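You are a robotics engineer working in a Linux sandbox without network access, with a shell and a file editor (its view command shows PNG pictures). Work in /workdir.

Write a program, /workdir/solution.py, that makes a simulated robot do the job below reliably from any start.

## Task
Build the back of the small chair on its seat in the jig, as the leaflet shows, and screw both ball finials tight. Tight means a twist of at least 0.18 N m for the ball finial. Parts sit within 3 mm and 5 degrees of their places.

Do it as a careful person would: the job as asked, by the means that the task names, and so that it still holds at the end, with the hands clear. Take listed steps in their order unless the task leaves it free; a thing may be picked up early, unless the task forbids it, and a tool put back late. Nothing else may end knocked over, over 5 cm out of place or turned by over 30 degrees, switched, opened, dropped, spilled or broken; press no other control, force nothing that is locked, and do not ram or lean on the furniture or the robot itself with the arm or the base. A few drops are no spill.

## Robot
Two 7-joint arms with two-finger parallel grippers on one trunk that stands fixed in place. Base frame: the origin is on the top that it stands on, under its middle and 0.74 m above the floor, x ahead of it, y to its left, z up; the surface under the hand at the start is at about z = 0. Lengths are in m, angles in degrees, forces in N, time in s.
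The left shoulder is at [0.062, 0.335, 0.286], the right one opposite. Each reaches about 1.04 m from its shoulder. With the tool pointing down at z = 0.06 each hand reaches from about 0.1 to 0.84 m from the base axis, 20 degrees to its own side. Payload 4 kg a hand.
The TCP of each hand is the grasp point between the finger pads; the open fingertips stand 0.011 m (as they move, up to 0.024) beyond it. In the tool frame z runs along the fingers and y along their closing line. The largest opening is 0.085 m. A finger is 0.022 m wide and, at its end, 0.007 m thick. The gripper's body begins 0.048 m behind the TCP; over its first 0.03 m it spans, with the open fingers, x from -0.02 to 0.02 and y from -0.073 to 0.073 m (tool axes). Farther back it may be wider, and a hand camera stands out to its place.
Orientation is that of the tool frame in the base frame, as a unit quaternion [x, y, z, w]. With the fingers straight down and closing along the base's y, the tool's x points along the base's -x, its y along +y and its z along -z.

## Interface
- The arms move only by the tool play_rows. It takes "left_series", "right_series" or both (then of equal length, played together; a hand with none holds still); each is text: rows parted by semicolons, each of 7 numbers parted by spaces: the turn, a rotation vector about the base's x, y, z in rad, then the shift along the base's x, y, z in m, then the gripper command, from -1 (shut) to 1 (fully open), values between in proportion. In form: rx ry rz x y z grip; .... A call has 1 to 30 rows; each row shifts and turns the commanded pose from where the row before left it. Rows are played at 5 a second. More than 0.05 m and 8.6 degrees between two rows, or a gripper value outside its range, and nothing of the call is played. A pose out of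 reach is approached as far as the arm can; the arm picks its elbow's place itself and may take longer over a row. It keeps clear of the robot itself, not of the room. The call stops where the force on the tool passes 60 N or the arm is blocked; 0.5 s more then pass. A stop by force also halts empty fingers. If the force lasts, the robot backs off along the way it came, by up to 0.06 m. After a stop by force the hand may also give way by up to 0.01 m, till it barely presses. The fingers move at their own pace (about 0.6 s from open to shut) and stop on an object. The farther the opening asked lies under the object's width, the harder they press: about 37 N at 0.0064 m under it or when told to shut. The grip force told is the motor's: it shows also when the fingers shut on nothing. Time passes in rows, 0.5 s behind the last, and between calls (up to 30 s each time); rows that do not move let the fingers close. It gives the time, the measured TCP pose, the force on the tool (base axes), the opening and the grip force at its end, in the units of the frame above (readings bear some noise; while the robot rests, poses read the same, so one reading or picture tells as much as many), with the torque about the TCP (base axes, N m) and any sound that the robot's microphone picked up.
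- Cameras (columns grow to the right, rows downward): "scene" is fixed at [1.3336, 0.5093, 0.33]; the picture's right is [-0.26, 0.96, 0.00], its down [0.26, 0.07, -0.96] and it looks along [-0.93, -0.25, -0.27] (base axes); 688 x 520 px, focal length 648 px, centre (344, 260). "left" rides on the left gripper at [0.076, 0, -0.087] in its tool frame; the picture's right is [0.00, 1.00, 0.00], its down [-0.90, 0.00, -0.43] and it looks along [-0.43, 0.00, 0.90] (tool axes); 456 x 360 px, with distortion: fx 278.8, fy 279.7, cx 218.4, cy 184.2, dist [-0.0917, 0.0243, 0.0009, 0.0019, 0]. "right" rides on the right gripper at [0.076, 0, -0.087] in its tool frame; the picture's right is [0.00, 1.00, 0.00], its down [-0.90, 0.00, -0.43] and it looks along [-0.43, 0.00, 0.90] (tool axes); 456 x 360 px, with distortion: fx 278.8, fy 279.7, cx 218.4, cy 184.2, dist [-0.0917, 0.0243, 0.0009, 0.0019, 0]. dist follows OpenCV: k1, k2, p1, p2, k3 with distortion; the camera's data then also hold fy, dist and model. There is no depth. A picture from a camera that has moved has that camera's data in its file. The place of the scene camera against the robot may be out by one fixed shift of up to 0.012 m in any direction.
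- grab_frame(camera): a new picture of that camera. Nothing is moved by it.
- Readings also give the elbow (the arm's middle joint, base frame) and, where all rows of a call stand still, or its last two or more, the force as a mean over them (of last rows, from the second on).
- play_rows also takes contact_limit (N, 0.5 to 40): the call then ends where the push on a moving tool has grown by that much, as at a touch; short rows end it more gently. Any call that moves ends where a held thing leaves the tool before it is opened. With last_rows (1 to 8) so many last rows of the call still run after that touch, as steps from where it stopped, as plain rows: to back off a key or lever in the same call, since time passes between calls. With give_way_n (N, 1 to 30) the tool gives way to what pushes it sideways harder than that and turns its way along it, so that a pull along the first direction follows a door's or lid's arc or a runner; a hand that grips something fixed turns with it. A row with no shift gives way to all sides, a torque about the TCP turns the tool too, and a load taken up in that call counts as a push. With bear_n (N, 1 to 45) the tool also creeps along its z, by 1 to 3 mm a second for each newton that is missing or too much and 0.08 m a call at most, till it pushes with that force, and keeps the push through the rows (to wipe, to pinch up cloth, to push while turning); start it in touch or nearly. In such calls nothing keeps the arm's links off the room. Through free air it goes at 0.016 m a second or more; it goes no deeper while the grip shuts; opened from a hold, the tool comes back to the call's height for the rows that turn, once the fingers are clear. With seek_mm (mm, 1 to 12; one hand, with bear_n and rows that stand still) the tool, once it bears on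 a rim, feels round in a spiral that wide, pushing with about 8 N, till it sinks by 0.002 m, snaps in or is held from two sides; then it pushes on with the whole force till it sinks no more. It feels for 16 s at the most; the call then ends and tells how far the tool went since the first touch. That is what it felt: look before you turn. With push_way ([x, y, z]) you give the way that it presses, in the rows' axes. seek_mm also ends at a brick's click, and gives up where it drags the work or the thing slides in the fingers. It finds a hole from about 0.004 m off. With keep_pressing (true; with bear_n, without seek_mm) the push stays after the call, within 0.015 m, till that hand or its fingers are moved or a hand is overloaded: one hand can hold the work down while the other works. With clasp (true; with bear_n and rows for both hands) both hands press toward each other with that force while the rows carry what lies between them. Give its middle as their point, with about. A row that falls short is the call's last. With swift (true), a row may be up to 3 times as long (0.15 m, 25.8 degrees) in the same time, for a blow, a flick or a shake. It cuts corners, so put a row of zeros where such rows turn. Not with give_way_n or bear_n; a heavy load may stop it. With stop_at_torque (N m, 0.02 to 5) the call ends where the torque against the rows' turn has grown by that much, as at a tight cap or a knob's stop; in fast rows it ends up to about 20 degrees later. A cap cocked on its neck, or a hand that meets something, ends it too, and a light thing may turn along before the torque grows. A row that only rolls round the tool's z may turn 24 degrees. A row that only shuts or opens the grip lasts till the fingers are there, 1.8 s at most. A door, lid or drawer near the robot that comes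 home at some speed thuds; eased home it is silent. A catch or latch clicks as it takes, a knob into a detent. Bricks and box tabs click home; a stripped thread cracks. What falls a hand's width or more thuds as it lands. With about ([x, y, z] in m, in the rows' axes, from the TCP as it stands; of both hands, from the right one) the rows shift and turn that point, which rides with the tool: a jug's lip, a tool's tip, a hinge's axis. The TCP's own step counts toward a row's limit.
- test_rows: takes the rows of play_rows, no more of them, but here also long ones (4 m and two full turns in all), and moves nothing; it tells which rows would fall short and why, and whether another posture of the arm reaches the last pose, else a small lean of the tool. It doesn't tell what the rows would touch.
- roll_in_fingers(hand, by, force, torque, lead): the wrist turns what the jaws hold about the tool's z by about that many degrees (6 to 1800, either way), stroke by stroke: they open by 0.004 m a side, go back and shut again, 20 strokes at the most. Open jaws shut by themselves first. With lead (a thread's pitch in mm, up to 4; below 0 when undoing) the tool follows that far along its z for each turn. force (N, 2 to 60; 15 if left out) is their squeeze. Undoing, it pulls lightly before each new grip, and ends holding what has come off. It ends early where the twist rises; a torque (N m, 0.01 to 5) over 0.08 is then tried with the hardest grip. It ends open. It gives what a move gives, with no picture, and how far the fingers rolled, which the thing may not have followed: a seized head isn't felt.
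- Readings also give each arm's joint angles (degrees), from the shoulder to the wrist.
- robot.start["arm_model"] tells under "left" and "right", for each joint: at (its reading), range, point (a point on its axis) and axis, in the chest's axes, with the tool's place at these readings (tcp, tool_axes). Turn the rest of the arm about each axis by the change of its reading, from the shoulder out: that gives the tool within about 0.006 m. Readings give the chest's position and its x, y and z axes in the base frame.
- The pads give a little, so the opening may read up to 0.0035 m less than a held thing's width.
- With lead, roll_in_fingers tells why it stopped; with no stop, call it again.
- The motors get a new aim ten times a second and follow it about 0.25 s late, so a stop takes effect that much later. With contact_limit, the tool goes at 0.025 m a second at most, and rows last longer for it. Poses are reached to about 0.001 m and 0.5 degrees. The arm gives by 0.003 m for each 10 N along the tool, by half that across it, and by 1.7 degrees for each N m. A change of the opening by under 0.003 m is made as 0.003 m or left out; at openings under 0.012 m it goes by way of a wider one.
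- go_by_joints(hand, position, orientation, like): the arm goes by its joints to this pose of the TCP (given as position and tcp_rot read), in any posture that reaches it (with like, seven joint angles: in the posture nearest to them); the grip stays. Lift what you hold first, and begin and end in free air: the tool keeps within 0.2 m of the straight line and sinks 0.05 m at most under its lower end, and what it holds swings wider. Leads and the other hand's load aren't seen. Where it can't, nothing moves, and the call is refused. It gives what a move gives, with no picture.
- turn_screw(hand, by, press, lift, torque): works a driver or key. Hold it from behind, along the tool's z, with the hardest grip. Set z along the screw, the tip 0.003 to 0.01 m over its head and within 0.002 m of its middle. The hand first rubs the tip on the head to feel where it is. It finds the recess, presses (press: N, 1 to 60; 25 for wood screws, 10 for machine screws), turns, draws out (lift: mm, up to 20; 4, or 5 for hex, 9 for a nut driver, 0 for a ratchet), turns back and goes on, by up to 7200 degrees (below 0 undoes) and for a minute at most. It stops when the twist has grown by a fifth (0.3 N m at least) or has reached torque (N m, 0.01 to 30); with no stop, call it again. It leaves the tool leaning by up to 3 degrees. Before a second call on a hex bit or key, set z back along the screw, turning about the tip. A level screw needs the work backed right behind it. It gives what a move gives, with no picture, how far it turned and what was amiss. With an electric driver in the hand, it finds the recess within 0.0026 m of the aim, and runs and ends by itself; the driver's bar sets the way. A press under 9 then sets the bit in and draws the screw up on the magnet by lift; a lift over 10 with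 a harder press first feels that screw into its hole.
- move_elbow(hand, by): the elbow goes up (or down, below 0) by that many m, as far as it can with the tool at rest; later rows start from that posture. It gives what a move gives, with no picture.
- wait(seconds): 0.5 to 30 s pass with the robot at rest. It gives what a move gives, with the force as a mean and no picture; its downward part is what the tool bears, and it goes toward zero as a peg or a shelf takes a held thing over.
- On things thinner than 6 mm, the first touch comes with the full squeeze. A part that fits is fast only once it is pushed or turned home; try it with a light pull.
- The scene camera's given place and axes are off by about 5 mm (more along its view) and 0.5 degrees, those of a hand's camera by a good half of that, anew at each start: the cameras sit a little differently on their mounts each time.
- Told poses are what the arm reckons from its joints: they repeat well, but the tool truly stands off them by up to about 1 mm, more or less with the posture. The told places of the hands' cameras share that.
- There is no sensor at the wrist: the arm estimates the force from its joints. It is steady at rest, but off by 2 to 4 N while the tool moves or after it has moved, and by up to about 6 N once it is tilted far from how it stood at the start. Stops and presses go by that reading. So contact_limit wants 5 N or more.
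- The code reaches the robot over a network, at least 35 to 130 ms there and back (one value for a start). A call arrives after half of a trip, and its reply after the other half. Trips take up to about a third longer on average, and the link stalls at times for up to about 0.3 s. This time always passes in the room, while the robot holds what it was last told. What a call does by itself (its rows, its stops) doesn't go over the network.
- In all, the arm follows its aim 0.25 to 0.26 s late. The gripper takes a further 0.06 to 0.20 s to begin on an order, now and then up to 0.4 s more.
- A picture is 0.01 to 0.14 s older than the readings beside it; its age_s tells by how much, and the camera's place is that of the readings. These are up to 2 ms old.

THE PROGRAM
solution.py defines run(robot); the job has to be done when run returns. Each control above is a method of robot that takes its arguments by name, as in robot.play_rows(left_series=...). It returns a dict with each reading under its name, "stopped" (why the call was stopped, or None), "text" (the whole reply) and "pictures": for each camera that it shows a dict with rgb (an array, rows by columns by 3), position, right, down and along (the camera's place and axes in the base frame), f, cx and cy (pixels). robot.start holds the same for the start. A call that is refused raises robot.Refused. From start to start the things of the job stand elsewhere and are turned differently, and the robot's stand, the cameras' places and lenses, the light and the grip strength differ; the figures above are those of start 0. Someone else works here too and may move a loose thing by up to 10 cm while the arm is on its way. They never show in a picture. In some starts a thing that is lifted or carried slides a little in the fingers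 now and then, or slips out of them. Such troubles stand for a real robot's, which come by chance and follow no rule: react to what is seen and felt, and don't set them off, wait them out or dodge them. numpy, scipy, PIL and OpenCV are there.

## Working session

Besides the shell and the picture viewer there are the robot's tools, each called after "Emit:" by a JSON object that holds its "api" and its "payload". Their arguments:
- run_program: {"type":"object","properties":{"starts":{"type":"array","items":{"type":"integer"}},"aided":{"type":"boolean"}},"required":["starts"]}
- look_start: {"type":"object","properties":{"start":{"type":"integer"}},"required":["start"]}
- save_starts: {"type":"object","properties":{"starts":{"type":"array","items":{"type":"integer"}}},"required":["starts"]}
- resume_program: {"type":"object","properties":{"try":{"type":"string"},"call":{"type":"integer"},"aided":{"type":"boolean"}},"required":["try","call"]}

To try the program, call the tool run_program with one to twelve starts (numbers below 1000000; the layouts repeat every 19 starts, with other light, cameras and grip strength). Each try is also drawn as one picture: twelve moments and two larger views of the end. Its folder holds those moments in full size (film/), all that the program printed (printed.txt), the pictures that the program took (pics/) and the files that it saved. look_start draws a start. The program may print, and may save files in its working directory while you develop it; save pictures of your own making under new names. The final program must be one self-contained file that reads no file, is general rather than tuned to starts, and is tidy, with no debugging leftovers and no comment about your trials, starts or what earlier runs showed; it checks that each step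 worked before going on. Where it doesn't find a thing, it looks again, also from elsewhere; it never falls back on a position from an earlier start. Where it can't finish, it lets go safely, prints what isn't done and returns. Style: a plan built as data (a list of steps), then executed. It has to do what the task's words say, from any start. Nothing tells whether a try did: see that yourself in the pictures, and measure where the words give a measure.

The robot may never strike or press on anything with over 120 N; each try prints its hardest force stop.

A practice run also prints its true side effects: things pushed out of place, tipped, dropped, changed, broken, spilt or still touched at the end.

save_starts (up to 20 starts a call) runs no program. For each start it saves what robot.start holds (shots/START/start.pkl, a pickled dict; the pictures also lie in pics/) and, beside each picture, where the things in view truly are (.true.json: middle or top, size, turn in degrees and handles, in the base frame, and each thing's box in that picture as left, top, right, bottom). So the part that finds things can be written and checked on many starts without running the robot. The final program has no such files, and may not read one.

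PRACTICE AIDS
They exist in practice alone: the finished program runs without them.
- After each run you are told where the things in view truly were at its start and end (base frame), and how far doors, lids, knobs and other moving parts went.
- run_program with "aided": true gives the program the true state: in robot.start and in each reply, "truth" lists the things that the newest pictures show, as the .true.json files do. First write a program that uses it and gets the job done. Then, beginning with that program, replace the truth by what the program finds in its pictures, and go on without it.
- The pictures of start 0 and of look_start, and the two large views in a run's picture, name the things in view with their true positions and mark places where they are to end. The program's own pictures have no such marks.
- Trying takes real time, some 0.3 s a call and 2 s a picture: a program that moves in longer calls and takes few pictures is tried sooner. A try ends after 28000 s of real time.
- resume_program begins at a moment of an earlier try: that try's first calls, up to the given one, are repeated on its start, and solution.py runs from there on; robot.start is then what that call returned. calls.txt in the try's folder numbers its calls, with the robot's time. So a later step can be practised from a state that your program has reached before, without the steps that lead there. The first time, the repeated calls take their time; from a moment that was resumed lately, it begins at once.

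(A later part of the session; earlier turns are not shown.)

View /tmp/m.png

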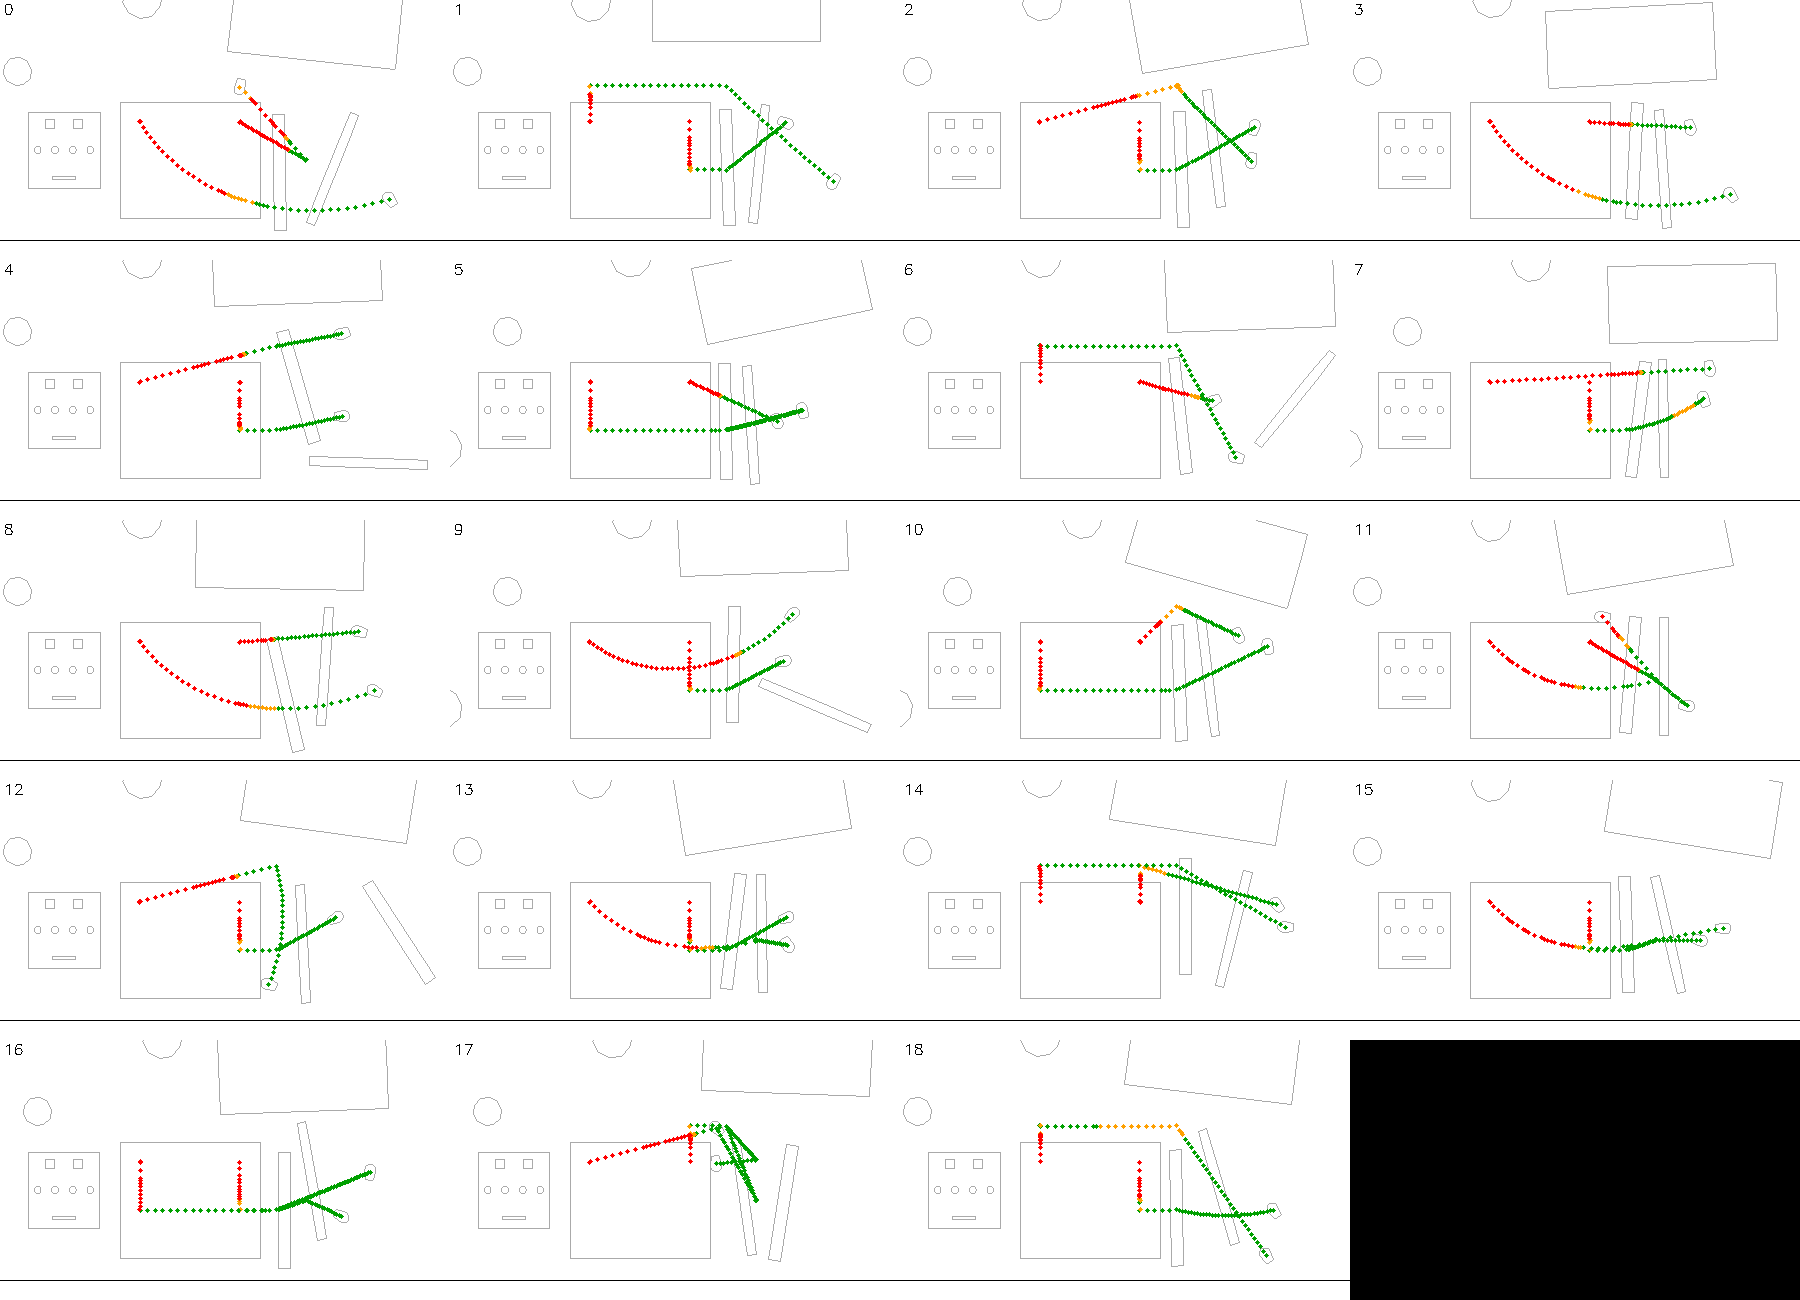

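```bash
cd /workdir; wc -l src/*; cat src/00_head.py src/10_solid.py src/20_kit.py
```

```text
  110 src/00_head.py
  107 src/10_solid.py
  131 src/20_kit.py
  183 src/30_sight.py
  284 src/40_hand.py
  163 src/50_find.py
  135 src/60_grasp.py
  619 src/70_cell.py
   45 src/80_plan.py
 1777 total
"""Build the back of the small chair on its seat and screw both ball finials tight.

The left hand does the work. The right hand watches what it holds from the side, and helps to
turn over a rail that has fallen. Only the shapes of the kit are known beforehand: every place is
found by fitting their outlines to the pictures. Lengths are in m, angles in degrees, poses are
4 x 4 matrices in the base frame.
"""
import itertools
import math
from collections import namedtuple
from contextlib import contextmanager, suppress
from functools import lru_cache

import cv2
import numpy as np
from scipy import ndimage
from scipy.spatial import ConvexHull
from scipy.spatial.transform import Rotation

MM = 0.001
X, Y, Z = np.eye(3)
RANDOM = np.random.default_rng(0)


class Setback(Exception):
    """Something did not go as meant; the step may be tried again."""


# ---------------------------------------------------------------------------------- poses

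def shift(x=0.0, y=0.0, z=0.0):
    pose = np.eye(4)
    pose[:3, 3] = x, y, z
    return pose


def turn(axis, degrees=None):
    """A turn about an axis; without degrees, the axis is a rotation vector in rad."""
    vector = np.array(axis, float) * (1.0 if degrees is None else math.radians(degrees))
    pose = np.eye(4)
    pose[:3, :3] = cv2.Rodrigues(vector)[0]
    return pose


def frame(x, z, origin):
    """The pose with this z axis, and with its x axis as near to x as can be."""
    z = unit(z)
    y = unit(np.cross(z, x))
    pose = shift(*origin)
    pose[:3, :3] = np.column_stack([np.cross(y, z), y, z])
    return pose


def unit(vectors):
    vectors = np.asarray(vectors, float)
    return vectors / (np.linalg.norm(vectors, axis=-1, keepdims=True) + 1e-12)


def inverse(pose):
    back = np.eye(4)
    back[:3, :3] = pose[:3, :3].T
    back[:3, 3] = -pose[:3, :3].T @ pose[:3, 3]
    return back


def carry(pose, points):
    return np.asarray(points, float) @ pose[:3, :3].T + pose[:3, 3]


def turn_between(start, end):
    """The rotation vector (base axes, rad) that leads from one pose to another."""
    return Rotation.from_matrix(end[:3, :3] @ start[:3, :3].T).as_rotvec()


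def apart(first, second):
    """Distance and angle between two poses."""
    return (np.linalg.norm(first[:3, 3] - second[:3, 3]),
            math.degrees(np.linalg.norm(turn_between(first, second))))


def heading(degrees):
    return np.array([math.cos(math.radians(degrees)), math.sin(math.radians(degrees)), 0.0])


def azimuth(vector):
    return math.degrees(math.atan2(vector[1], vector[0]))


def raised(poses, height):
    poses = np.array(poses)
    poses[..., 2, 3] += height
    return poses


def between(start, end, step=0.04, angle=8.0, windings=0, least=1):
    """Poses on the straight way to end, with so many extra turns about their own z."""
    swing = unit(np.cross(start[:3, 2], end[:3, 2])) * math.acos(np.clip(start[:3, 2] @ end[:3, 2], -1, 1))
    left = inverse(turn(swing) @ start) @ end
    roll = math.atan2(left[1, 0], left[0, 0]) + windings * math.tau
    way = end[:3, 3] - start[:3, 3]
    count = max(least, math.ceil(np.linalg.norm(way) / step),
                math.ceil(math.degrees(math.hypot(roll, np.linalg.norm(swing))) / angle))
    poses = []
    for share in np.arange(1, count + 1) / count:
        pose = turn(swing * share) @ start @ turn(roll * share * Z)
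        pose[:3, 3] = start[:3, 3] + share * way
        poses.append(pose)
    return poses


# --------------------------------------------------------------------------------- shapes

class Solid:
    """A union of convex pieces, each given by its corners in mm, with the rims of its holes."""

    def __init__(self, pieces, holes=(), spacing=5.0):
        self.pieces = [np.asarray(piece, float) * MM for piece in pieces]
        self.spacing = spacing * MM
        planes, edges = [], []
        for corners in self.pieces:
            hull = ConvexHull(corners)
            planes.append(np.unique(hull.equations.round(6), axis=0))
            for face, (triangle, beside) in enumerate(zip(hull.simplices, hull.neighbors)):
                for corner, other in enumerate(beside):
                    normals = hull.equations[[face, other], :3]
                    if other > face and normals[0] @ normals[1] < 0.9999:
                        edges.append((*corners[np.delete(triangle, corner)], *normals))
        self.planes = np.vstack(planes)
        self.first_plane = np.cumsum([0] + [len(group) for group in planes[:-1]])
        self.corners = np.vstack(self.pieces)
        self.low, self.high = self.corners.min(0), self.corners.max(0)
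        self.middle = (self.low + self.high) / 2
        self.edges = self._sample(edges)
        self.rims = self._sample([(rim[i - 1] * MM, rim[i] * MM, facing, facing)
                                  for rim, facing in holes for i in range(len(rim))])
        points = np.vstack([self.corners, self.edges[:, 0]])
        cells = np.round(points / (0.7 * self.spacing))
        self.skin = points[np.unique(cells, axis=0, return_index=True)[1]]

    def _sample(self, edges):
        """Rows of (point, direction, the normals of the two faces) along the edges."""
        rows = []
        for start, end, *normals in edges:
            count = max(1, round(np.linalg.norm(end - start) / self.spacing))
            rows += [(start + (end - start) * (i + 0.5) / count, unit(end - start), *normals)
                     for i in range(count)]
        return np.array(rows, float).reshape(-1, 4, 3)

    def within(self, points, margin):
        """Which of these points lie within margin of the solid."""
        near = ((points > self.low - margin) & (points < self.high + margin)).all(1)
        heights = points[near] @ self.planes[:, :3].T + self.planes[:, 3]
        near[near] = (np.maximum.reduceat(heights, self.first_plane, axis=1) < margin).any(1)
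        return near

    def depth(self, eye, rays):
        """How many of its own lengths each ray from the eye runs before it meets the solid."""
        depths = np.full(len(rays), np.inf)
        with np.errstate(divide="ignore", invalid="ignore"):
            slabs = np.sort([(self.low - eye) / rays, (self.high - eye) / rays], axis=0)
            near = slabs[0].max(1) <= slabs[1].min(1)
            slope = rays[near] @ self.planes[:, :3].T
            reach = -(self.planes[:, :3] @ eye + self.planes[:, 3]) / slope
        enter = np.maximum.reduceat(np.where(slope < 0, reach, -np.inf), self.first_plane, axis=1)
        leave = np.minimum.reduceat(np.where(slope >= 0, reach, np.inf), self.first_plane, axis=1)
        depths[near] = np.where((enter < leave) & (enter > 0), enter, np.inf).min(1)
        return depths


def inside(things, points, margin):
    """Which points lie within margin of any of these things, each a solid with its pose."""
    return np.any([solid.within(carry(inverse(pose), points), margin) for solid, pose in things], axis=0)


class Room:
    """Things to keep clear of."""

    def __init__(self, things):
        self.things = [(solid, inverse(pose), carry(pose, solid.skin)) for solid, pose in things]
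        self.lows = np.array([carry(pose, solid.corners).min(0) for solid, pose in things])
        self.highs = np.array([carry(pose, solid.corners).max(0) for solid, pose in things])

    def clear(self, solid, pose, margin):
        corners = carry(pose, solid.corners)
        close = (self.lows < corners.max(0) + margin) & (self.highs > corners.min(0) - margin)
        back = inverse(pose)
        return not any(other.within(carry(into_other @ pose, solid.skin), margin).any()
                       or solid.within(carry(back, skin), margin).any()
                       for other, into_other, skin in itertools.compress(self.things, close.all(1)))


def box(xs, ys, zs):
    return list(itertools.product(xs, ys, zs))


def ring(radius, z, x=0.0, sides=20):
    angles = (np.arange(sides) + 0.5) * math.tau / sides
    radius *= 2 / (1 + math.cos(math.pi / sides))
    return np.column_stack([x + radius * np.cos(angles), radius * np.sin(angles), np.full(sides, z)])


def turned(*profile, sides=20):
    """A convex piece that is round about z, from (height, radius) pairs."""
    return np.vstack([ring(radius, z, sides=sides) for z, radius in profile])


def board(thickness, *profile):
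    """A convex piece of a flat board in the x-z plane, from (height, half width) pairs."""
    return [corner for z, half in profile
            for corner in box((-half, half), (-thickness / 2, thickness / 2), (z,))]


def slot(x, y, length, width, z):
    return np.array([(x + i * length / 2, y + j * width / 2, z)
                     for i, j in ((-1, -1), (1, -1), (1, 1), (-1, 1))])


def hole(diameter, x, z, y=0.0):
    return ring(diameter / 2, z, x, sides=12) + (0, y, 0)


def place(x, y, z):
    return shift(x * MM, y * MM, z * MM)


def half_turns(count):
    return [turn(Z, 360 * i / count) for i in range(count)]


# A grip: a point on the part's middle line (mm), the closing line, the width there (mm), a cost.
Grip = namedtuple("Grip", "point across width cost")


class Kind:
    """A kind of part. Its z points up in the chair, from its foot; symmetry counts its like turns."""

    def __init__(self, name, solid, symmetry, grips, dark=False):
        self.name, self.solid, self.dark, self.grips = name, solid, dark, [Grip(*grip) for grip in grips]
        self.alike = half_turns(symmetry)
        self.round = symmetry > 4
        self.size = solid.high - solid.low
        self.axis = np.eye(3)[np.argmax(self.size)]
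        self.length, self.thickness = self.size.max(), np.sort(self.size)[:2].mean()
        self.ends = solid.middle + np.outer((-0.5, 0.5), self.size * self.axis)
        faces = ConvexHull(solid.corners - solid.middle).equations
        plumb = -faces[:, :3] * faces[:, 3:]
        self.beds = faces[(plumb @ faces[:, :3].T + faces[:, 3]).max(1) < 1e-5, :3]  # the sides it can lie on


POST = Kind("post", Solid([
    box((-7, 7), (-7, 7), (0, 18)),
    box((-12, 12), (-12, 12), (18, 52)),
    turned((52, 9), (193, 8)), turned((193, 6), (220, 6), (222, 4.5)),
    turned((222, 2.5), (233, 2.5), sides=8)], spacing=3), 4,
    [((0, 0, 38), X, 24, 0)] + [((0, 0, z), across, 17, 2) for z in (75, 110, 150) for across in (X, unit(X + Y))])

SPINDLE = Kind("spindle", Solid([
    turned((0, 3.5), (2, 5), (12, 5)), turned((12, 7.5), (18, 7.5), (23, 6)),
    turned((23, 6), (29, 7), (47, 8.5), (100, 6)), turned((100, 6), (132, 6)),
    turned((132, 4.5), (139, 4.5), (143, 2.5))], spacing=2.5), 24,
    [((0, 0, 116), X, 12, 0), ((0, 0, 85), X, 14, 1.5), ((0, 0, 47), X, 17, 2), ((0, 0, 15), X, 15, 3)])

SPLAT = Kind("splat", Solid([
    board(8, (0, 18.5), (2, 20), (12, 20)), board(8, (12, 24), (16, 24), (25, 15.5)),
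    board(8, (25, 15.5), (35, 14)), board(8, (35, 14), (60, 24.5), (78, 28), (97, 24), (110, 13)),
    board(8, (110, 13), (119, 13)), board(8, (119, 13), (127.5, 20), (131, 20)),
    board(8, (131, 15), (139, 15), (143, 12))], spacing=3), 2,
    [((0, 0, 111), Y, 8, 0), ((0, 0, 78), Y, 8, 1), ((0, 0, 78), X, 56, 1),
     ((0, 0, 129), X, 40, 2), ((0, 0, 14), X, 48, 3)], dark=True)

RAIL = Kind("lower rail", Solid(
    [box((-145, 145), (-15, 15), (0, 20))],
    [(hole(18.8, x, z), facing) for x in (-125, 125) for z, facing in ((20, Z), (0, -Z))]
    + [(hole(10.6, x, 20), Z) for x in (-88, -52, 52, 88)] + [(slot(0, 0, 40.8, 8.8, 20), Z)],
    spacing=4), 2,
    [((x, 0, 10), across, width, abs(x) / 30) for x in (0, -35, 35, -70, 70)
     for across, width in ((Y, 30), (Z, 20))])

CREST = Kind("crest rail", Solid(
    [box((-148, 148), (-11, 11), (0, 30)),
     [(x, y, 46 - 16 * (x / 98) ** 2) for x in range(-98, 99, 14) for y in (-11, 11)]],
    [(hole(12.8, x, z), facing) for x in (-125, 125) for z, facing in ((30, Z), (0, -Z))],
    spacing=4), 2,
    [((x, 0, 24), Y, 22, abs(x) / 30) for x in (0, -35, 35, -70, 70)] + [((0, 0, 23), Z, 46, 0)])

FINIAL = Kind("finial", Solid([
    turned((0, 10), (5, 10), (8, 7.3)), turned((8, 7.3), (14, 7.3)),
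    turned(*[(24 - 13.6 * math.cos(a), 13.6 * math.sin(a)) for a in np.linspace(0.55, 2.95, 9)])],
    spacing=2), 24,
    [((0, 0, 24), X, 27, 0), ((0, 0, 19), Z, 37.5, 6)], dark=True)

# The jig with the seat in it. Its x runs along the chair's back, its y from the front to the back.
SEAT_TOP = 37
SEAT = [(side * x, y, z) for side in (-1, 1) for z in (12, SEAT_TOP) for x, y in
        [(146, 120), (150, 116)]
        + [(90 + 60 * math.cos(a), -60 - 60 * math.sin(a)) for a in np.linspace(0, math.pi / 2, 7)]]
SEAT_FACE = Solid([[(x, y, SEAT_TOP + (z - SEAT_TOP) / 100) for x, y, z in SEAT]], spacing=1000)
MORTISES = [(slot(x, 95, 14.6, 14.6, SEAT_TOP), Z) for x in (-125, 125)]
JIG = Solid([box((-175, 175), (-145, 145), (0, 12)), SEAT]
            + [box((side * 150.5, side * 170.5), (-60, 100), (12, 24)) for side in (-1, 1)]
            + [box((-80, 80), (side * 120.5, side * 140.5), (12, 24)) for side in (-1, 1)],
            MORTISES, spacing=6)

LIGHT, DARK = [JIG, *(kind.solid for kind in (POST, SPINDLE, RAIL, CREST))], [SPLAT.solid, FINIAL.solid]

RACK = Solid([box((-90, 90), (-95, 95), (0, 24))], spacing=4)
RACK_HOLES = ([(POST, place(x, 65, 6)) for x in (-35, 35)]
              + [(SPINDLE, place(x, 0, 12)) for x in (-66, -22, 22, 66)] + [(SPLAT, place(0, -70, 12))])

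LEAFLET = Solid([box((-210, 210), (-96, -93), (0,)) + box((-210, 210), (44, 47), (265,)),
                 box((-210, 210), (-93, 96), (0, 2)),
                 box((-150, 150), (-90, 90), (2,)) + box((-150, 150), (10,), (200,))], spacing=8)
TABLE = Solid([box((-2000, 2000), (-2000, 2000), (-50, 0))], spacing=4000)
COLUMN = Solid([turned((0, 48), (350, 48), sides=10)], spacing=15)  # the foot of an arm
MAST, ROUND_MAST = (Solid([turned((0, radius), (900, radius), sides=10) + (-30, -15, 0)], spacing=15)
                    for radius in (35, 50))
UNKNOWN = Solid([box((-2000, 2000), (-2000, 2000), (0, 270))], spacing=4000)  # before the first look


# Points on the edges of the open pads in the tool frame, and the ways from their dark to their bright sides.
PAD_EDGES = np.hstack([np.array([np.linspace(start, end, 14)[1:-1] * MM, [way] * 12]) * (1, side, 1)
                       for side in (-1, 1) for start, end, way in (
                           ((10.7, 43.9, 11), (10.7, 43.9, -25.9), Y), ((10.7, 43.9, -25.9), (10.7, 48.9, -25.9), Z),
                           ((10.7, 42.6, 11), (-10.7, 42.6, 11), Z), ((-10.7, 42.6, 11), (-10.7, 42.6, -18), -X))])


def fingertip(width):
    """How far the fingertips stand beyond the TCP at this opening, both in mm."""
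    return 24 - 13 * (max(width - 20, 0) / 65) ** 2


@lru_cache(maxsize=None)
def gripper(width):
    """A hand up to its wrist in the tool frame, at this opening in mm."""
    half, tip = width / 2, fingertip(width)
    finger = [box((-11, 11), (half, half + 7), (tip - 37, tip)),
              box((-13.5, 13.5), (half + 4, half + 12), (tip - 37, tip - 6))
              + box((-13.5, 13.5), (half + 22,), (tip - 32,)),
              box((-20, 20), (half + 4, half + 30), (tip - 39,))
              + box((-20, 20), (8,), (-55,)) + box((-20, 20), (8, 62 + width / 8), (-70, -92))]
    pieces = [np.multiply(piece, (1, side, 1)) for piece in finger for side in (-1, 1)]
    return Solid(pieces + [box((-20, 20), (-30, 30), (-48,)) + box((-36, 36), (-38, 38), (-95,)),
                           box((-54, 0), (-19, 19), (-120, -80)),
                           box((30, 98), (-23, 23), (-118, -78)),
                           box((0, 84), (-46, 46), (-170, -133)),
                           turned((-355, 48), (-135, 48), (-100, 40), sides=10)], spacing=7)
```

```bash
cd /workdir; cat src/30_sight.py src/40_hand.py
```

```text
# ---------------------------------------------------------------------------------- sight

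CAMERA = frame(Y, (-0.43, 0, 0.903), (0.076, 0, -0.0865))  # in the tool frame


class Mount:
    """A hand camera's faults: how far it sits from its told place, in its own axes, and its colour cast."""

    def __init__(self):
        self.error, self.cast, self.dusk = np.zeros(6), 0.0, 0.0


def small_move(six):
    return shift(*six[:3]) @ turn(six[3:])


def covered(eye, points, things):
    """Which points are hidden from the eye by these things."""
    hidden = np.zeros(len(points), bool)
    for solid, pose in things:
        hidden |= solid.depth(carry(inverse(pose), eye), (points - eye) @ pose[:3, :3]) < 0.995
    return hidden


class View:
    """A picture, freed of its distortion, with the hands as they stood when it was taken."""

    def __init__(self, picture, mount, tool, hands):
        self.lens = np.array([[picture["f"], 0, picture["cx"]],
                              [0, picture.get("fy", picture["f"]), picture["cy"]], [0, 0, 1.0]])
        self.height, self.width = picture["rgb"].shape[:2]
        source = cv2.initUndistortRectifyMap(self.lens, np.array(picture.get("dist", [0.0] * 5), float),
                                             None, self.lens, (self.width, self.height), cv2.CV_32FC1)
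        self.rgb = cv2.remap(np.asarray(picture["rgb"], np.uint8), *source, cv2.INTER_CUBIC,
                             borderMode=cv2.BORDER_REPLICATE)
        red, green, blue = cv2.split(cv2.GaussianBlur(self.rgb.astype(np.float32), (0, 0), 0.7))
        self.warmth = (red - blue) / (red + blue + 20)
        self.redness = np.log((red + 10) * (blue + 10) / (green + 10) ** 2)
        self.light = np.log((red + green + blue) / 3 + 10)
        self.told = frame(picture["right"], picture["along"], carry(tool, CAMERA[:3, 3]))
        self.mount, self.hands = mount, hands

    @property
    def pose(self):
        return self.told @ small_move(self.mount.error)

    @property
    def wood(self):
        return self.warmth > self.mount.cast + 0.085

    @property
    def blue(self):
        return self.warmth < self.mount.cast - 0.08

    @property
    def dark_wood(self):
        return self.wood & (self.redness > np.median(self.redness[self.blue | ~self.blue.any()]) - 0.03)

    @property
    def white(self):
        return ~self.wood & ~self.blue & (self.light > self.mount.dusk)

    def project(self, points):
        """Pixels of points, and whether they lie in the picture."""
        seen = carry(inverse(self.pose), points) @ self.lens.T
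        pixels = seen[..., :2] / np.maximum(seen[..., 2:], 0.01)
        inside = (pixels > 3).all(-1) & (pixels < (self.width - 4, self.height - 4)).all(-1)
        return pixels, inside & (seen[..., 2] > 0.02)

    def mask(self, things, grow=0):
        """Where these things stand in the picture."""
        mask = np.zeros((self.height, self.width), np.uint8)
        for solid, pose in things:
            for piece in solid.pieces:
                corners = carry(pose, piece)
                if carry(inverse(self.pose), corners)[:, 2].min() > 0.01:
                    outline = cv2.convexHull(np.round(self.project(corners)[0]).astype(np.int32))
                    cv2.fillConvexPoly(mask, outline, 1)
        return (cv2.erode if grow < 0 else cv2.dilate)(mask, np.ones((2 * abs(grow) + 1,) * 2, np.uint8)) > 0

    def contour(self, solid, pose, others):
        """The visible points of a solid's outline and rims, with their outward ways in the picture."""
        eye = carry(inverse(pose), self.pose[:3, 3])
        facing = np.einsum("nij,nj->ni", solid.edges[:, 2:], eye - solid.edges[:, 0]) > 0
        edges = solid.edges[facing[:, 0] != facing[:, 1]]
        rays = edges[:, 0] - eye
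        out = unit(np.cross(edges[:, 1], rays))
        out *= np.sign((out * (edges[:, 2] + edges[:, 3])).sum(1, keepdims=True))
        free = solid.depth(eye, rays + 0.3 * MM * out) > 1 + 4 * MM / np.linalg.norm(rays, axis=1)
        rims = solid.rims[(solid.rims[:, 2] * unit(eye - solid.rims[:, 0])).sum(1) > 0.5]
        rims = rims[solid.depth(eye, rims[:, 0] - eye) > 0.99]
        points = np.vstack([edges[free, 0], rims[:, 0]])
        along = np.vstack([edges[free, 1], rims[:, 1]])
        out = np.vstack([out[free], np.cross(rims[:, 2], rims[:, 1])])
        pixels, inside = self.project(carry(pose, points))
        tangent = self.project(carry(pose, points + MM * along))[0] - pixels
        normals = unit(tangent) @ [[0, 1], [-1, 0]]
        outward = self.project(carry(pose, points + MM * out))[0] - pixels
        normals *= np.sign((normals * outward).sum(1, keepdims=True))
        keep = inside & ~covered(self.pose[:3, 3], carry(pose, points), [*others, *self.hands])
        return points[keep], pixels[keep], normals[keep]

    def edges_near(self, pixels, normals, reach):
        """For each pixel: how far along its normal the likeliest edge lies, and how sharp that is."""
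        steps = np.arange(-reach - 1, reach + 1.01, 0.5)
        spots = (pixels[:, None] + steps[:, None] * normals[:, None]).astype(np.float32)
        sideways = (normals @ [[0, 1], [-1, 0]])[:, None].astype(np.float32)
        slopes = []
        for image in (self.warmth, self.light):
            profile = sum(cv2.remap(image, spots + side * sideways, None, cv2.INTER_CUBIC,
                                    borderMode=cv2.BORDER_REPLICATE) for side in (-1, 0, 1)) / 3
            slopes.append(profile[:, 2:] - profile[:, :-2])
        sharp = np.maximum(-slopes[0], 0) + 0.3 * np.abs(slopes[1])
        before, here, after = sharp[:, :-2], sharp[:, 1:-1], sharp[:, 2:]
        steps = steps[2:-2]
        peaks = here * ((here >= before) & (here > after))
        best = np.argmax(peaks * np.exp(-(steps / reach) ** 2), axis=1)
        pick = np.arange(len(best)), best
        bend = np.minimum(before[pick] - 2 * here[pick] + after[pick], -1e-6)
        return steps[best] + np.clip(0.25 * (before[pick] - after[pick]) / bend, -0.5, 0.5), peaks[pick]


Fit = namedtuple("Fit", "pose quality count")


def fit(views, solid, start, slack, others=(), about=None, reaches=(6, 4, 3, 2, 2), aim=False):
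    """Move a solid till its outline lies on the edges in all views.

    slack tells how far it may be off (three lengths in mm, three angles) in the frame about.
    With aim, the turn of the views' camera on its mount is fitted along with it.
    """
    about = start @ shift(*solid.middle) if about is None else about
    local = inverse(about) @ start
    mount = views[0].mount
    sigma = np.r_[np.multiply(slack[:3], MM), np.radians(slack[3:]), [0.005 * aim] * 3] + 1e-7
    move, errors, sharpness = np.zeros(6), [], []
    for reach in reaches:
        matches = []
        for view in views:
            points, pixels, normals = view.contour(solid, about @ small_move(move) @ local, others)
            if len(points):
                offsets, sharp = view.edges_near(pixels, normals, reach)
                lines = np.column_stack([normals, -(normals * pixels).sum(1) - offsets]) @ view.lens
                matches.append((view, carry(local, points), lines, sharp))
        if not matches:
            return Fit(start, 0.0, 0)
        for _ in range(3):
            stiffness = np.diag(sigma ** -2)
            pull = stiffness @ np.r_[move, mount.error[3:] * aim]
            errors, sharpness = [], []
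            for view, points, lines, sharp in matches:
                into_camera = inverse(view.pose) @ about
                moved = carry(small_move(move), points)
                seen = carry(into_camera, moved)
                error = (lines * seen).sum(1) / seen[:, 2]
                by_camera = lines / seen[:, 2:]
                by_solid = by_camera @ into_camera[:3, :3]
                slope = np.hstack([by_solid, np.cross(moved - move[:3], by_solid), -np.cross(seen, by_camera)])
                weight = np.minimum(sharp / 0.06, 1) ** 2 / (1 + (error / (0.3 * reach)) ** 2) ** 2
                stiffness += slope.T @ (slope * weight[:, None])
                pull += slope.T @ (weight * error)
                errors.append(error)
                sharpness.append(sharp)
            step = np.linalg.solve(stiffness, pull)
            move -= step[:6]
            mount.error[3:] -= step[6:] * aim
    errors, sharpness = np.concatenate(errors), np.concatenate(sharpness)
    quality = np.mean(np.exp(-(errors / 1.2) ** 2) * np.clip(sharpness / 0.025, 0, 1))
    return Fit(about @ small_move(move) @ local, float(quality), len(errors))


def calibrate(views, jig, slack):
    """Learn how a camera sits: its place from its open fingers, its turn from the jig, which is fitted too."""
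    last, light = views[-1], np.mean([view.light for view in views], axis=0)
    tool = last.told @ inverse(CAMERA)
    for step in (1.5 * MM, 0.3 * MM, 0.1 * MM):
        offsets = step * np.array(box(*[range(-8, 9)] * 3))
        sides = carry(tool, [PAD_EDGES[0] + side * max(0.7 * step, 0.45 * MM) * PAD_EDGES[1] for side in (-1, 1)])
        dark, bright = (cv2.remap(light, last.project(side - offsets[:, None] @ last.pose[:3, :3].T)[0].astype(np.float32),
                                  None, cv2.INTER_LINEAR, borderMode=cv2.BORDER_REPLICATE) for side in sides)
        last.mount.error[:3] += offsets[np.argmax(np.tanh((bright - dark) / 0.3).mean(1))]
        found = fit(views, JIG, jig, slack, reaches=(9, 6, 4, 3, 2, 2), aim=True)
    return found
# ---------------------------------------------------------------------------------- hands

OPEN = 85
SAG = 0.03  # how far a part may slide down in the fingers without touching anything on its way
PITCH = 1.0  # of the studs' thread, in mm
FIRM, PROOF = 0.3, 0.2  # the twist that a finial is given, and the one that it is then tried with, in N m


class Hand:
    """An arm with its gripper and its camera. Openings are in mm."""

    def __init__(self, robot, readings, side):
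        self.robot, self.readings, self.side = robot, readings, side
        model = robot.start["arm_model"][side]
        _, shoulder, _, elbow, _, wrist, _ = np.array(model["point"])
        self.shoulder = shoulder + robot.start["chest position"]
        self.upper, self.fore, self.length = np.linalg.norm(
            np.diff([shoulder, elbow, wrist, model["tcp"]], axis=0), axis=1)
        self.stretch = self.upper + self.fore - 0.008
        self.senses = np.sign([model["axis"][0][2], np.dot(model["axis"][6], model["tool_axes"][2])])
        self.aim, self.opening = self.pose, OPEN
        self.mount = Mount()
        self.load = None

    def read(self, name):
        return np.array(self.readings[f"{self.side}_{name}"], float)

    @property
    def pose(self):
        return shift(*self.read("position")) @ turn(Rotation.from_quat(self.read("tcp_rot")).as_rotvec())

    @property
    def width(self):
        return float(self.read("width")) / MM

    @property
    def solid(self):
        return gripper(round(self.width))

    def wrist(self, poses):
        return poses[..., :3, 3] - self.length * poses[..., :3, 2] - self.shoulder

    def elbow(self, poses):
        """Where the elbow is when it is up, from the shoulder."""
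        wrist = self.wrist(poses)
        span = np.linalg.norm(wrist, axis=-1, keepdims=True)
        ahead = np.minimum((self.upper ** 2 - self.fore ** 2 + span ** 2) / (2 * span), self.upper)
        upward = np.cross(unit(wrist), unit(np.cross(Z, wrist)))
        return ahead * unit(wrist) + np.sqrt(self.upper ** 2 - ahead ** 2) * upward

    def wrist_angles(self, poses):
        """With the elbow up: how far the forearm is rolled, the wrist bent and the tool twisted."""
        wrist = self.wrist(poses)
        side, elbow = unit(np.cross(Z, wrist)), self.elbow(poses)
        forearm = unit(wrist - elbow)
        hinge = unit(np.cross(forearm, poses[..., :3, 2]))
        return np.degrees([np.arccos(np.clip((hinge * side).sum(-1), -1, 1)),
                           np.arccos(np.clip((forearm * poses[..., :3, 2]).sum(-1), -1, 1)),
                           np.arctan2(-(hinge * poses[..., :3, 0]).sum(-1), -(hinge * poses[..., :3, 1]).sum(-1))])

    def ease(self, poses, twist_limit=168):
        """How far inside its limits the arm is at these poses, in degrees or mm; below 0 out of reach."""
        wrist = self.wrist(poses)
        span, out = np.linalg.norm(wrist, axis=-1), np.linalg.norm(wrist[..., :2], axis=-1)
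        roll, bend, twist = self.wrist_angles(poses)
        return np.min([(self.stretch - span) / MM, (span - 0.26) / MM, (out - 0.14) / MM,
                       130 - roll, 110 - bend, bend - 12, twist_limit - np.abs(twist)], axis=0)

    def lifted(self, pose, level):
        """The pose raised toward this height, as far as the arm reaches."""
        heights = np.linspace(0, max(level - pose[2, 3], 0), 40)
        return raised(pose, heights[self.ease(raised([pose] * 40, heights), 180) >= 0].max(initial=0))

    def aloft(self, pose, level):
        """The pose raised to this height, with the tool more upright if the arm doesn't get there otherwise."""
        for share in (0, 0.2, 0.4):
            righted = turn(np.cross(pose[:3, 2], -Z) * share) @ pose
            righted[:3, 3] = pose[:3, 3]
            righted = self.lifted(righted, level)
            if righted[2, 3] > level - 0.01:
                return righted
        return self.lifted(pose, level)

    def unwound(self, path):
        """Whether the last joint stays in its range on this way."""
        twists = np.degrees(np.unwrap(np.radians(self.wrist_angles(np.array([self.aim, *path]))[2])))
        twists += 360 * round((self.senses[1] * self.read("joint angles")[6] - twists[0]) / 360)
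        return np.abs(twists).max() < max(174, abs(twists[0]) + 5) and abs(twists[-1]) < 180

    def series(self, poses):
        rows = [(*turn_between(start, end), *(end - start)[:3, 3], 2 * self.opening / OPEN - 1)
                for start, end in zip([self.aim, *poses], poses)]
        return {f"{self.side}_series": "; ".join(" ".join(f"{v:.6f}" for v in row) for row in rows)}

    def reaches(self, path):
        sparse = path[::-math.ceil(len(path) / 30)][::-1]
        return f"{self.side} hand would fall short" not in self.robot.test_rows(**self.series(sparse))

    def call(self, control, **arguments):
        reply = getattr(self.robot, control)(**arguments)
        self.readings.update(reply)
        return reply

    def agree(self):
        """Bring the reckoned aim as near to the measured pose as the arm follows it."""
        pose = self.pose
        aim = turn(np.clip(turn_between(pose, self.aim), -0.007, 0.007)) @ pose
        aim[:3, 3] = np.clip(self.aim[:3, 3], pose[:3, 3] - 0.8 * MM, pose[:3, 3] + 0.8 * MM)
        self.aim = aim

    def play(self, poses, **options):
        """Go through these poses, one a row. Tells why the robot stopped, if it did."""
        stopped = None
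        for first in range(0, len(poses), 30):
            stopped = self.call("play_rows", **self.series(poses[first:first + 30]), **options)["stopped"]
            self.aim = poses[first:first + 30][-1]
            if stopped:
                break
        self.agree()
        if self.load and self.width < 3:
            name = self.load.kind.name
            self.load.lose()
            self.jaws(12)
            raise Setback(f"the {name} slipped out of the fingers")
        return stopped

    def follow(self, path):
        """Go along a path. Long turns are made in stages, so that the elbow can't swing out far unnoticed."""
        turning = sum(apart(*row)[1] for row in zip(path, path[1:]))
        for stage in np.array_split(path, 1 + int(turning / 80)):
            if np.linalg.norm(self.read("elbow") - self.shoulder - self.elbow(self.pose)) > 0.16:
                self.call("move_elbow", hand=self.side, by=0.3)
            stopped = self.play(stage)
            if stopped:
                break
        if not stopped and 2.5 * MM < apart(self.pose, path[-1])[0] < 15 * MM:
            stopped = self.play(between(self.aim, path[-1]))
        distance, angle = apart(self.pose, path[-1])
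        if stopped or distance > 5 * MM or angle > 3:
            raise Setback(f"the {self.side} hand did not arrive: {stopped or 'out of reach'}")

    def move(self, goal, step=0.04):
        self.follow(between(self.aim, goal, step))

    def feel(self, goal, force, step=0.005):
        """Go gently toward the goal. Tells whether something was met on the way."""
        return bool(self.play(between(self.aim, goal, step), contact_limit=force))

    def seek(self):
        """Feel round on a rim till the load sinks into its hole, and push it home."""
        self.call("play_rows", **self.series([self.aim] * 2), bear_n=10, seek_mm=5, push_way=[0, 0, -1])
        self.aim = self.pose

    def settle(self, goal, point):
        """Work off what is left of the miss at a point of the tool; the arm takes whole mm."""
        for attempt in range(4):
            spin = turn_between(self.pose, goal)
            spin *= (np.abs(spin) > 0.006) * (attempt == 0)
            miss = carry(goal, point) - carry(self.pose, point)
            step = np.round(miss / (1.15 * MM)) * MM * (not spin.any())
            if not (spin.any() or step.any()):
                break
            aim = turn(spin) @ self.aim
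            aim[:3, 3] = self.aim[:3, 3] + step
            self.play(between(self.aim, aim))

    def jaws(self, opening):
        if opening != self.opening:
            self.opening = opening
            self.call("play_rows", **self.series([self.aim]))

    def screw(self):
        """Roll what stands between the fingers tight. Tells whether it then bears the proof twist."""
        for _ in range(5):
            reply = self.call("roll_in_fingers", hand=self.side, by=1800, force=15, lead=PITCH, torque=FIRM)
            self.aim = self.pose
            if reply["stopped"]:
                break
        self.jaws(0)
        return bool(self.play(between(self.aim, self.aim @ turn(Z, 24), angle=1.5), stop_at_torque=PROOF))

    def passes(self, room, poses, margin, sag=0.0):
        """Whether the hand, and its load even if that has slid down by sag, stay clear of the room."""
        return all(room.clear(self.solid, pose, margin) and (not self.load or not sag or all(
            room.clear(self.load.kind.solid, raised(pose @ self.load.local, -drop), margin)
            for drop in (0, sag))) for pose in poses)

    def sweep(self, start, end, windings, curved):
        """Poses on the way from one to the other, straight or in an arc round the shoulder."""
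        def swing(degrees):
            return shift(*self.shoulder) @ turn(Z, degrees) @ shift(*-self.shoulder)

        arc = curved * (azimuth(end[:3, 3] - self.shoulder) - azimuth(start[:3, 3] - self.shoulder))
        poses = between(start, swing(-arc) @ end, 0.02, 4.0, windings, 1 + int(abs(arc) / 2))
        return [swing(arc * (i + 1) / len(poses)) @ pose for i, pose in enumerate(poses)]

    def sunk(self, track, room, start, end):
        """A track let down as far as is safe between these heights of its ends, so that a slip is no long fall."""
        def low(pose):
            lower = (raised(pose, -drop) for drop in np.arange(0.015, pose[2, 3] - min(start, end), 0.015))
            return [pose, *itertools.takewhile(lambda each: self.ease(each, 180) > 0
                                               and self.passes(room, [each], 12 * MM, SAG), lower)][-1][2, 3]

        needs = ndimage.maximum_filter1d([start, *map(low, track), end], 3)[1:-1]
        heights = np.minimum(np.maximum.accumulate(needs), np.maximum.accumulate(needs[::-1])[::-1])
        return [raised(pose, min(height - pose[2, 3], 0)) for pose, height in zip(track, heights)]

    def ways(self, goal, room, leave, come):
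        """Free ways to the goal, the lowest first: up, across and down, with these shifts at the corners."""
        start, step = self.aim, 0.024 if self.load else 0.048
        for level in np.arange(min(start[2, 3], goal[2, 3]), 0.6, 0.03):
            up, down = self.lifted(start, level), self.lifted(goal, level)
            first = between(up, self.aloft(leave @ up, level), 0.02)
            last = between(down, self.aloft(come @ down, level), 0.02)[::-1]
            if not (self.passes(room, [last[0], first[-1]], 12 * MM, SAG)
                    and self.passes(room, [*last, *first], 5 * MM, SAG)):
                continue
            for curved, windings in itertools.product((not self.load, bool(self.load)), (0, 1, -1)):
                across = self.sweep(first[-1], last[0], windings, curved)
                if not self.unwound(across) or not (curved or self.ease(np.array(across), 180).min() > 0):
                    continue
                across = [self.lifted(pose, level) for pose in across]
                if self.passes(room, across, 12 * MM, SAG):
                    track = [up, first[-1], *across[1:-1:2], last[0], down]
                    if self.load:
                        track = self.sunk([up, *first, *across, *last, down], room, start[2, 3], goal[2, 3])
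                    stops = [start, *track, goal]
                    yield [pose for leg in zip(stops, stops[1:]) if max(apart(*leg)) > 1e-4
                           for pose in between(*leg, step, 8.4)]
                    break

    def go(self, goal, room, doglegs=False):
        """Take the first free way that the arm can follow. Tells whether there was one."""
        distance, angle = apart(self.pose, goal)
        if distance < 2 * MM and angle < 1:
            return True
        ways = itertools.islice(self.ways(goal, room, shift(), shift()), 3)
        if doglegs:
            legs = [shift(*0.12 * heading(bearing)) for bearing in range(0, 360, 30)]
            ways = (way for ends in [(shift(), leg) for leg in legs] + [(leg, shift()) for leg in legs]
                    for way in itertools.islice(self.ways(goal, room, *ends), 1))
        way = next(filter(self.reaches, ways), None)
        if way:
            self.follow(way)
        return bool(way)

    def home(self, bearing):
        return shift(*self.shoulder[:2], 0.44) @ turn(Z, bearing) @ shift(0.38) @ turn(X, 180)

    def unwind(self, room):
        """Go up high, and there by the joints to the posture with the elbow up."""
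        bearing = np.clip(azimuth(self.wrist(self.aim)), -55, 55)
        home = self.home(bearing)
        if not self.go(home, room):
            self.play(between(self.aim, self.lifted(self.aim, 0.44)))
        with suppress(self.robot.Refused):
            self.call("go_by_joints", hand=self.side, position=home[:3, 3].tolist(),
                      orientation=Rotation.from_matrix(home[:3, :3]).as_quat().tolist(),
                      like=[float(self.senses[0] * bearing), 10, 0, 70, 0, 100, 0])
            self.aim = home
            self.agree()

    def viewpoints(self, points, distance, room, things, earlier, whim):
        """Poses from which the camera sees these points, and not as the earlier views did; the best first.

        whim lets chance have a say, so that a repeated look comes from elsewhere.
        """
        middle, options = points.mean(0), []
        sight = unit((-0.26, 0, 0.97))
        for bearing, tilt, farther in itertools.product(range(0, 360, 30), (35, 20, 0, -20, -45), (0, 0.07, 0.15)):
            pose = turn(Z, bearing) @ turn(Y, 180 - tilt)
            pose[:3, 3] = middle - pose[:3, :3] @ (CAMERA[:3, 3] + (distance + farther) * sight)
            if self.ease(pose) < 8 or abs(azimuth(self.wrist(pose))) > 82 or not self.passes(room, [pose], 25 * MM):
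                continue
            eye = pose @ CAMERA
            seen = carry(inverse(eye), points)
            across, down = (seen[:, :2] / seen[:, 2:]).T
            shown = (abs(across) < 0.72) & (down > -0.6) & ((down < 0.14) | (abs(across) < 0.25))
            shown &= ~covered(eye[:3, 3], points, things)
            fresh = min([np.linalg.norm(unit(middle - eye[:3, 3]) - unit(middle - view.pose[:3, 3]))
                         for view in earlier] + [0.9])
            effort = apart(self.aim, pose)[1] / 900 + abs(tilt) / 400 + 4 * farther
            options.append((2 * shown.mean() + fresh - effort + whim * RANDOM.random(), pose))
        return [pose for _, pose in sorted(options, key=lambda option: -option[0])]
```

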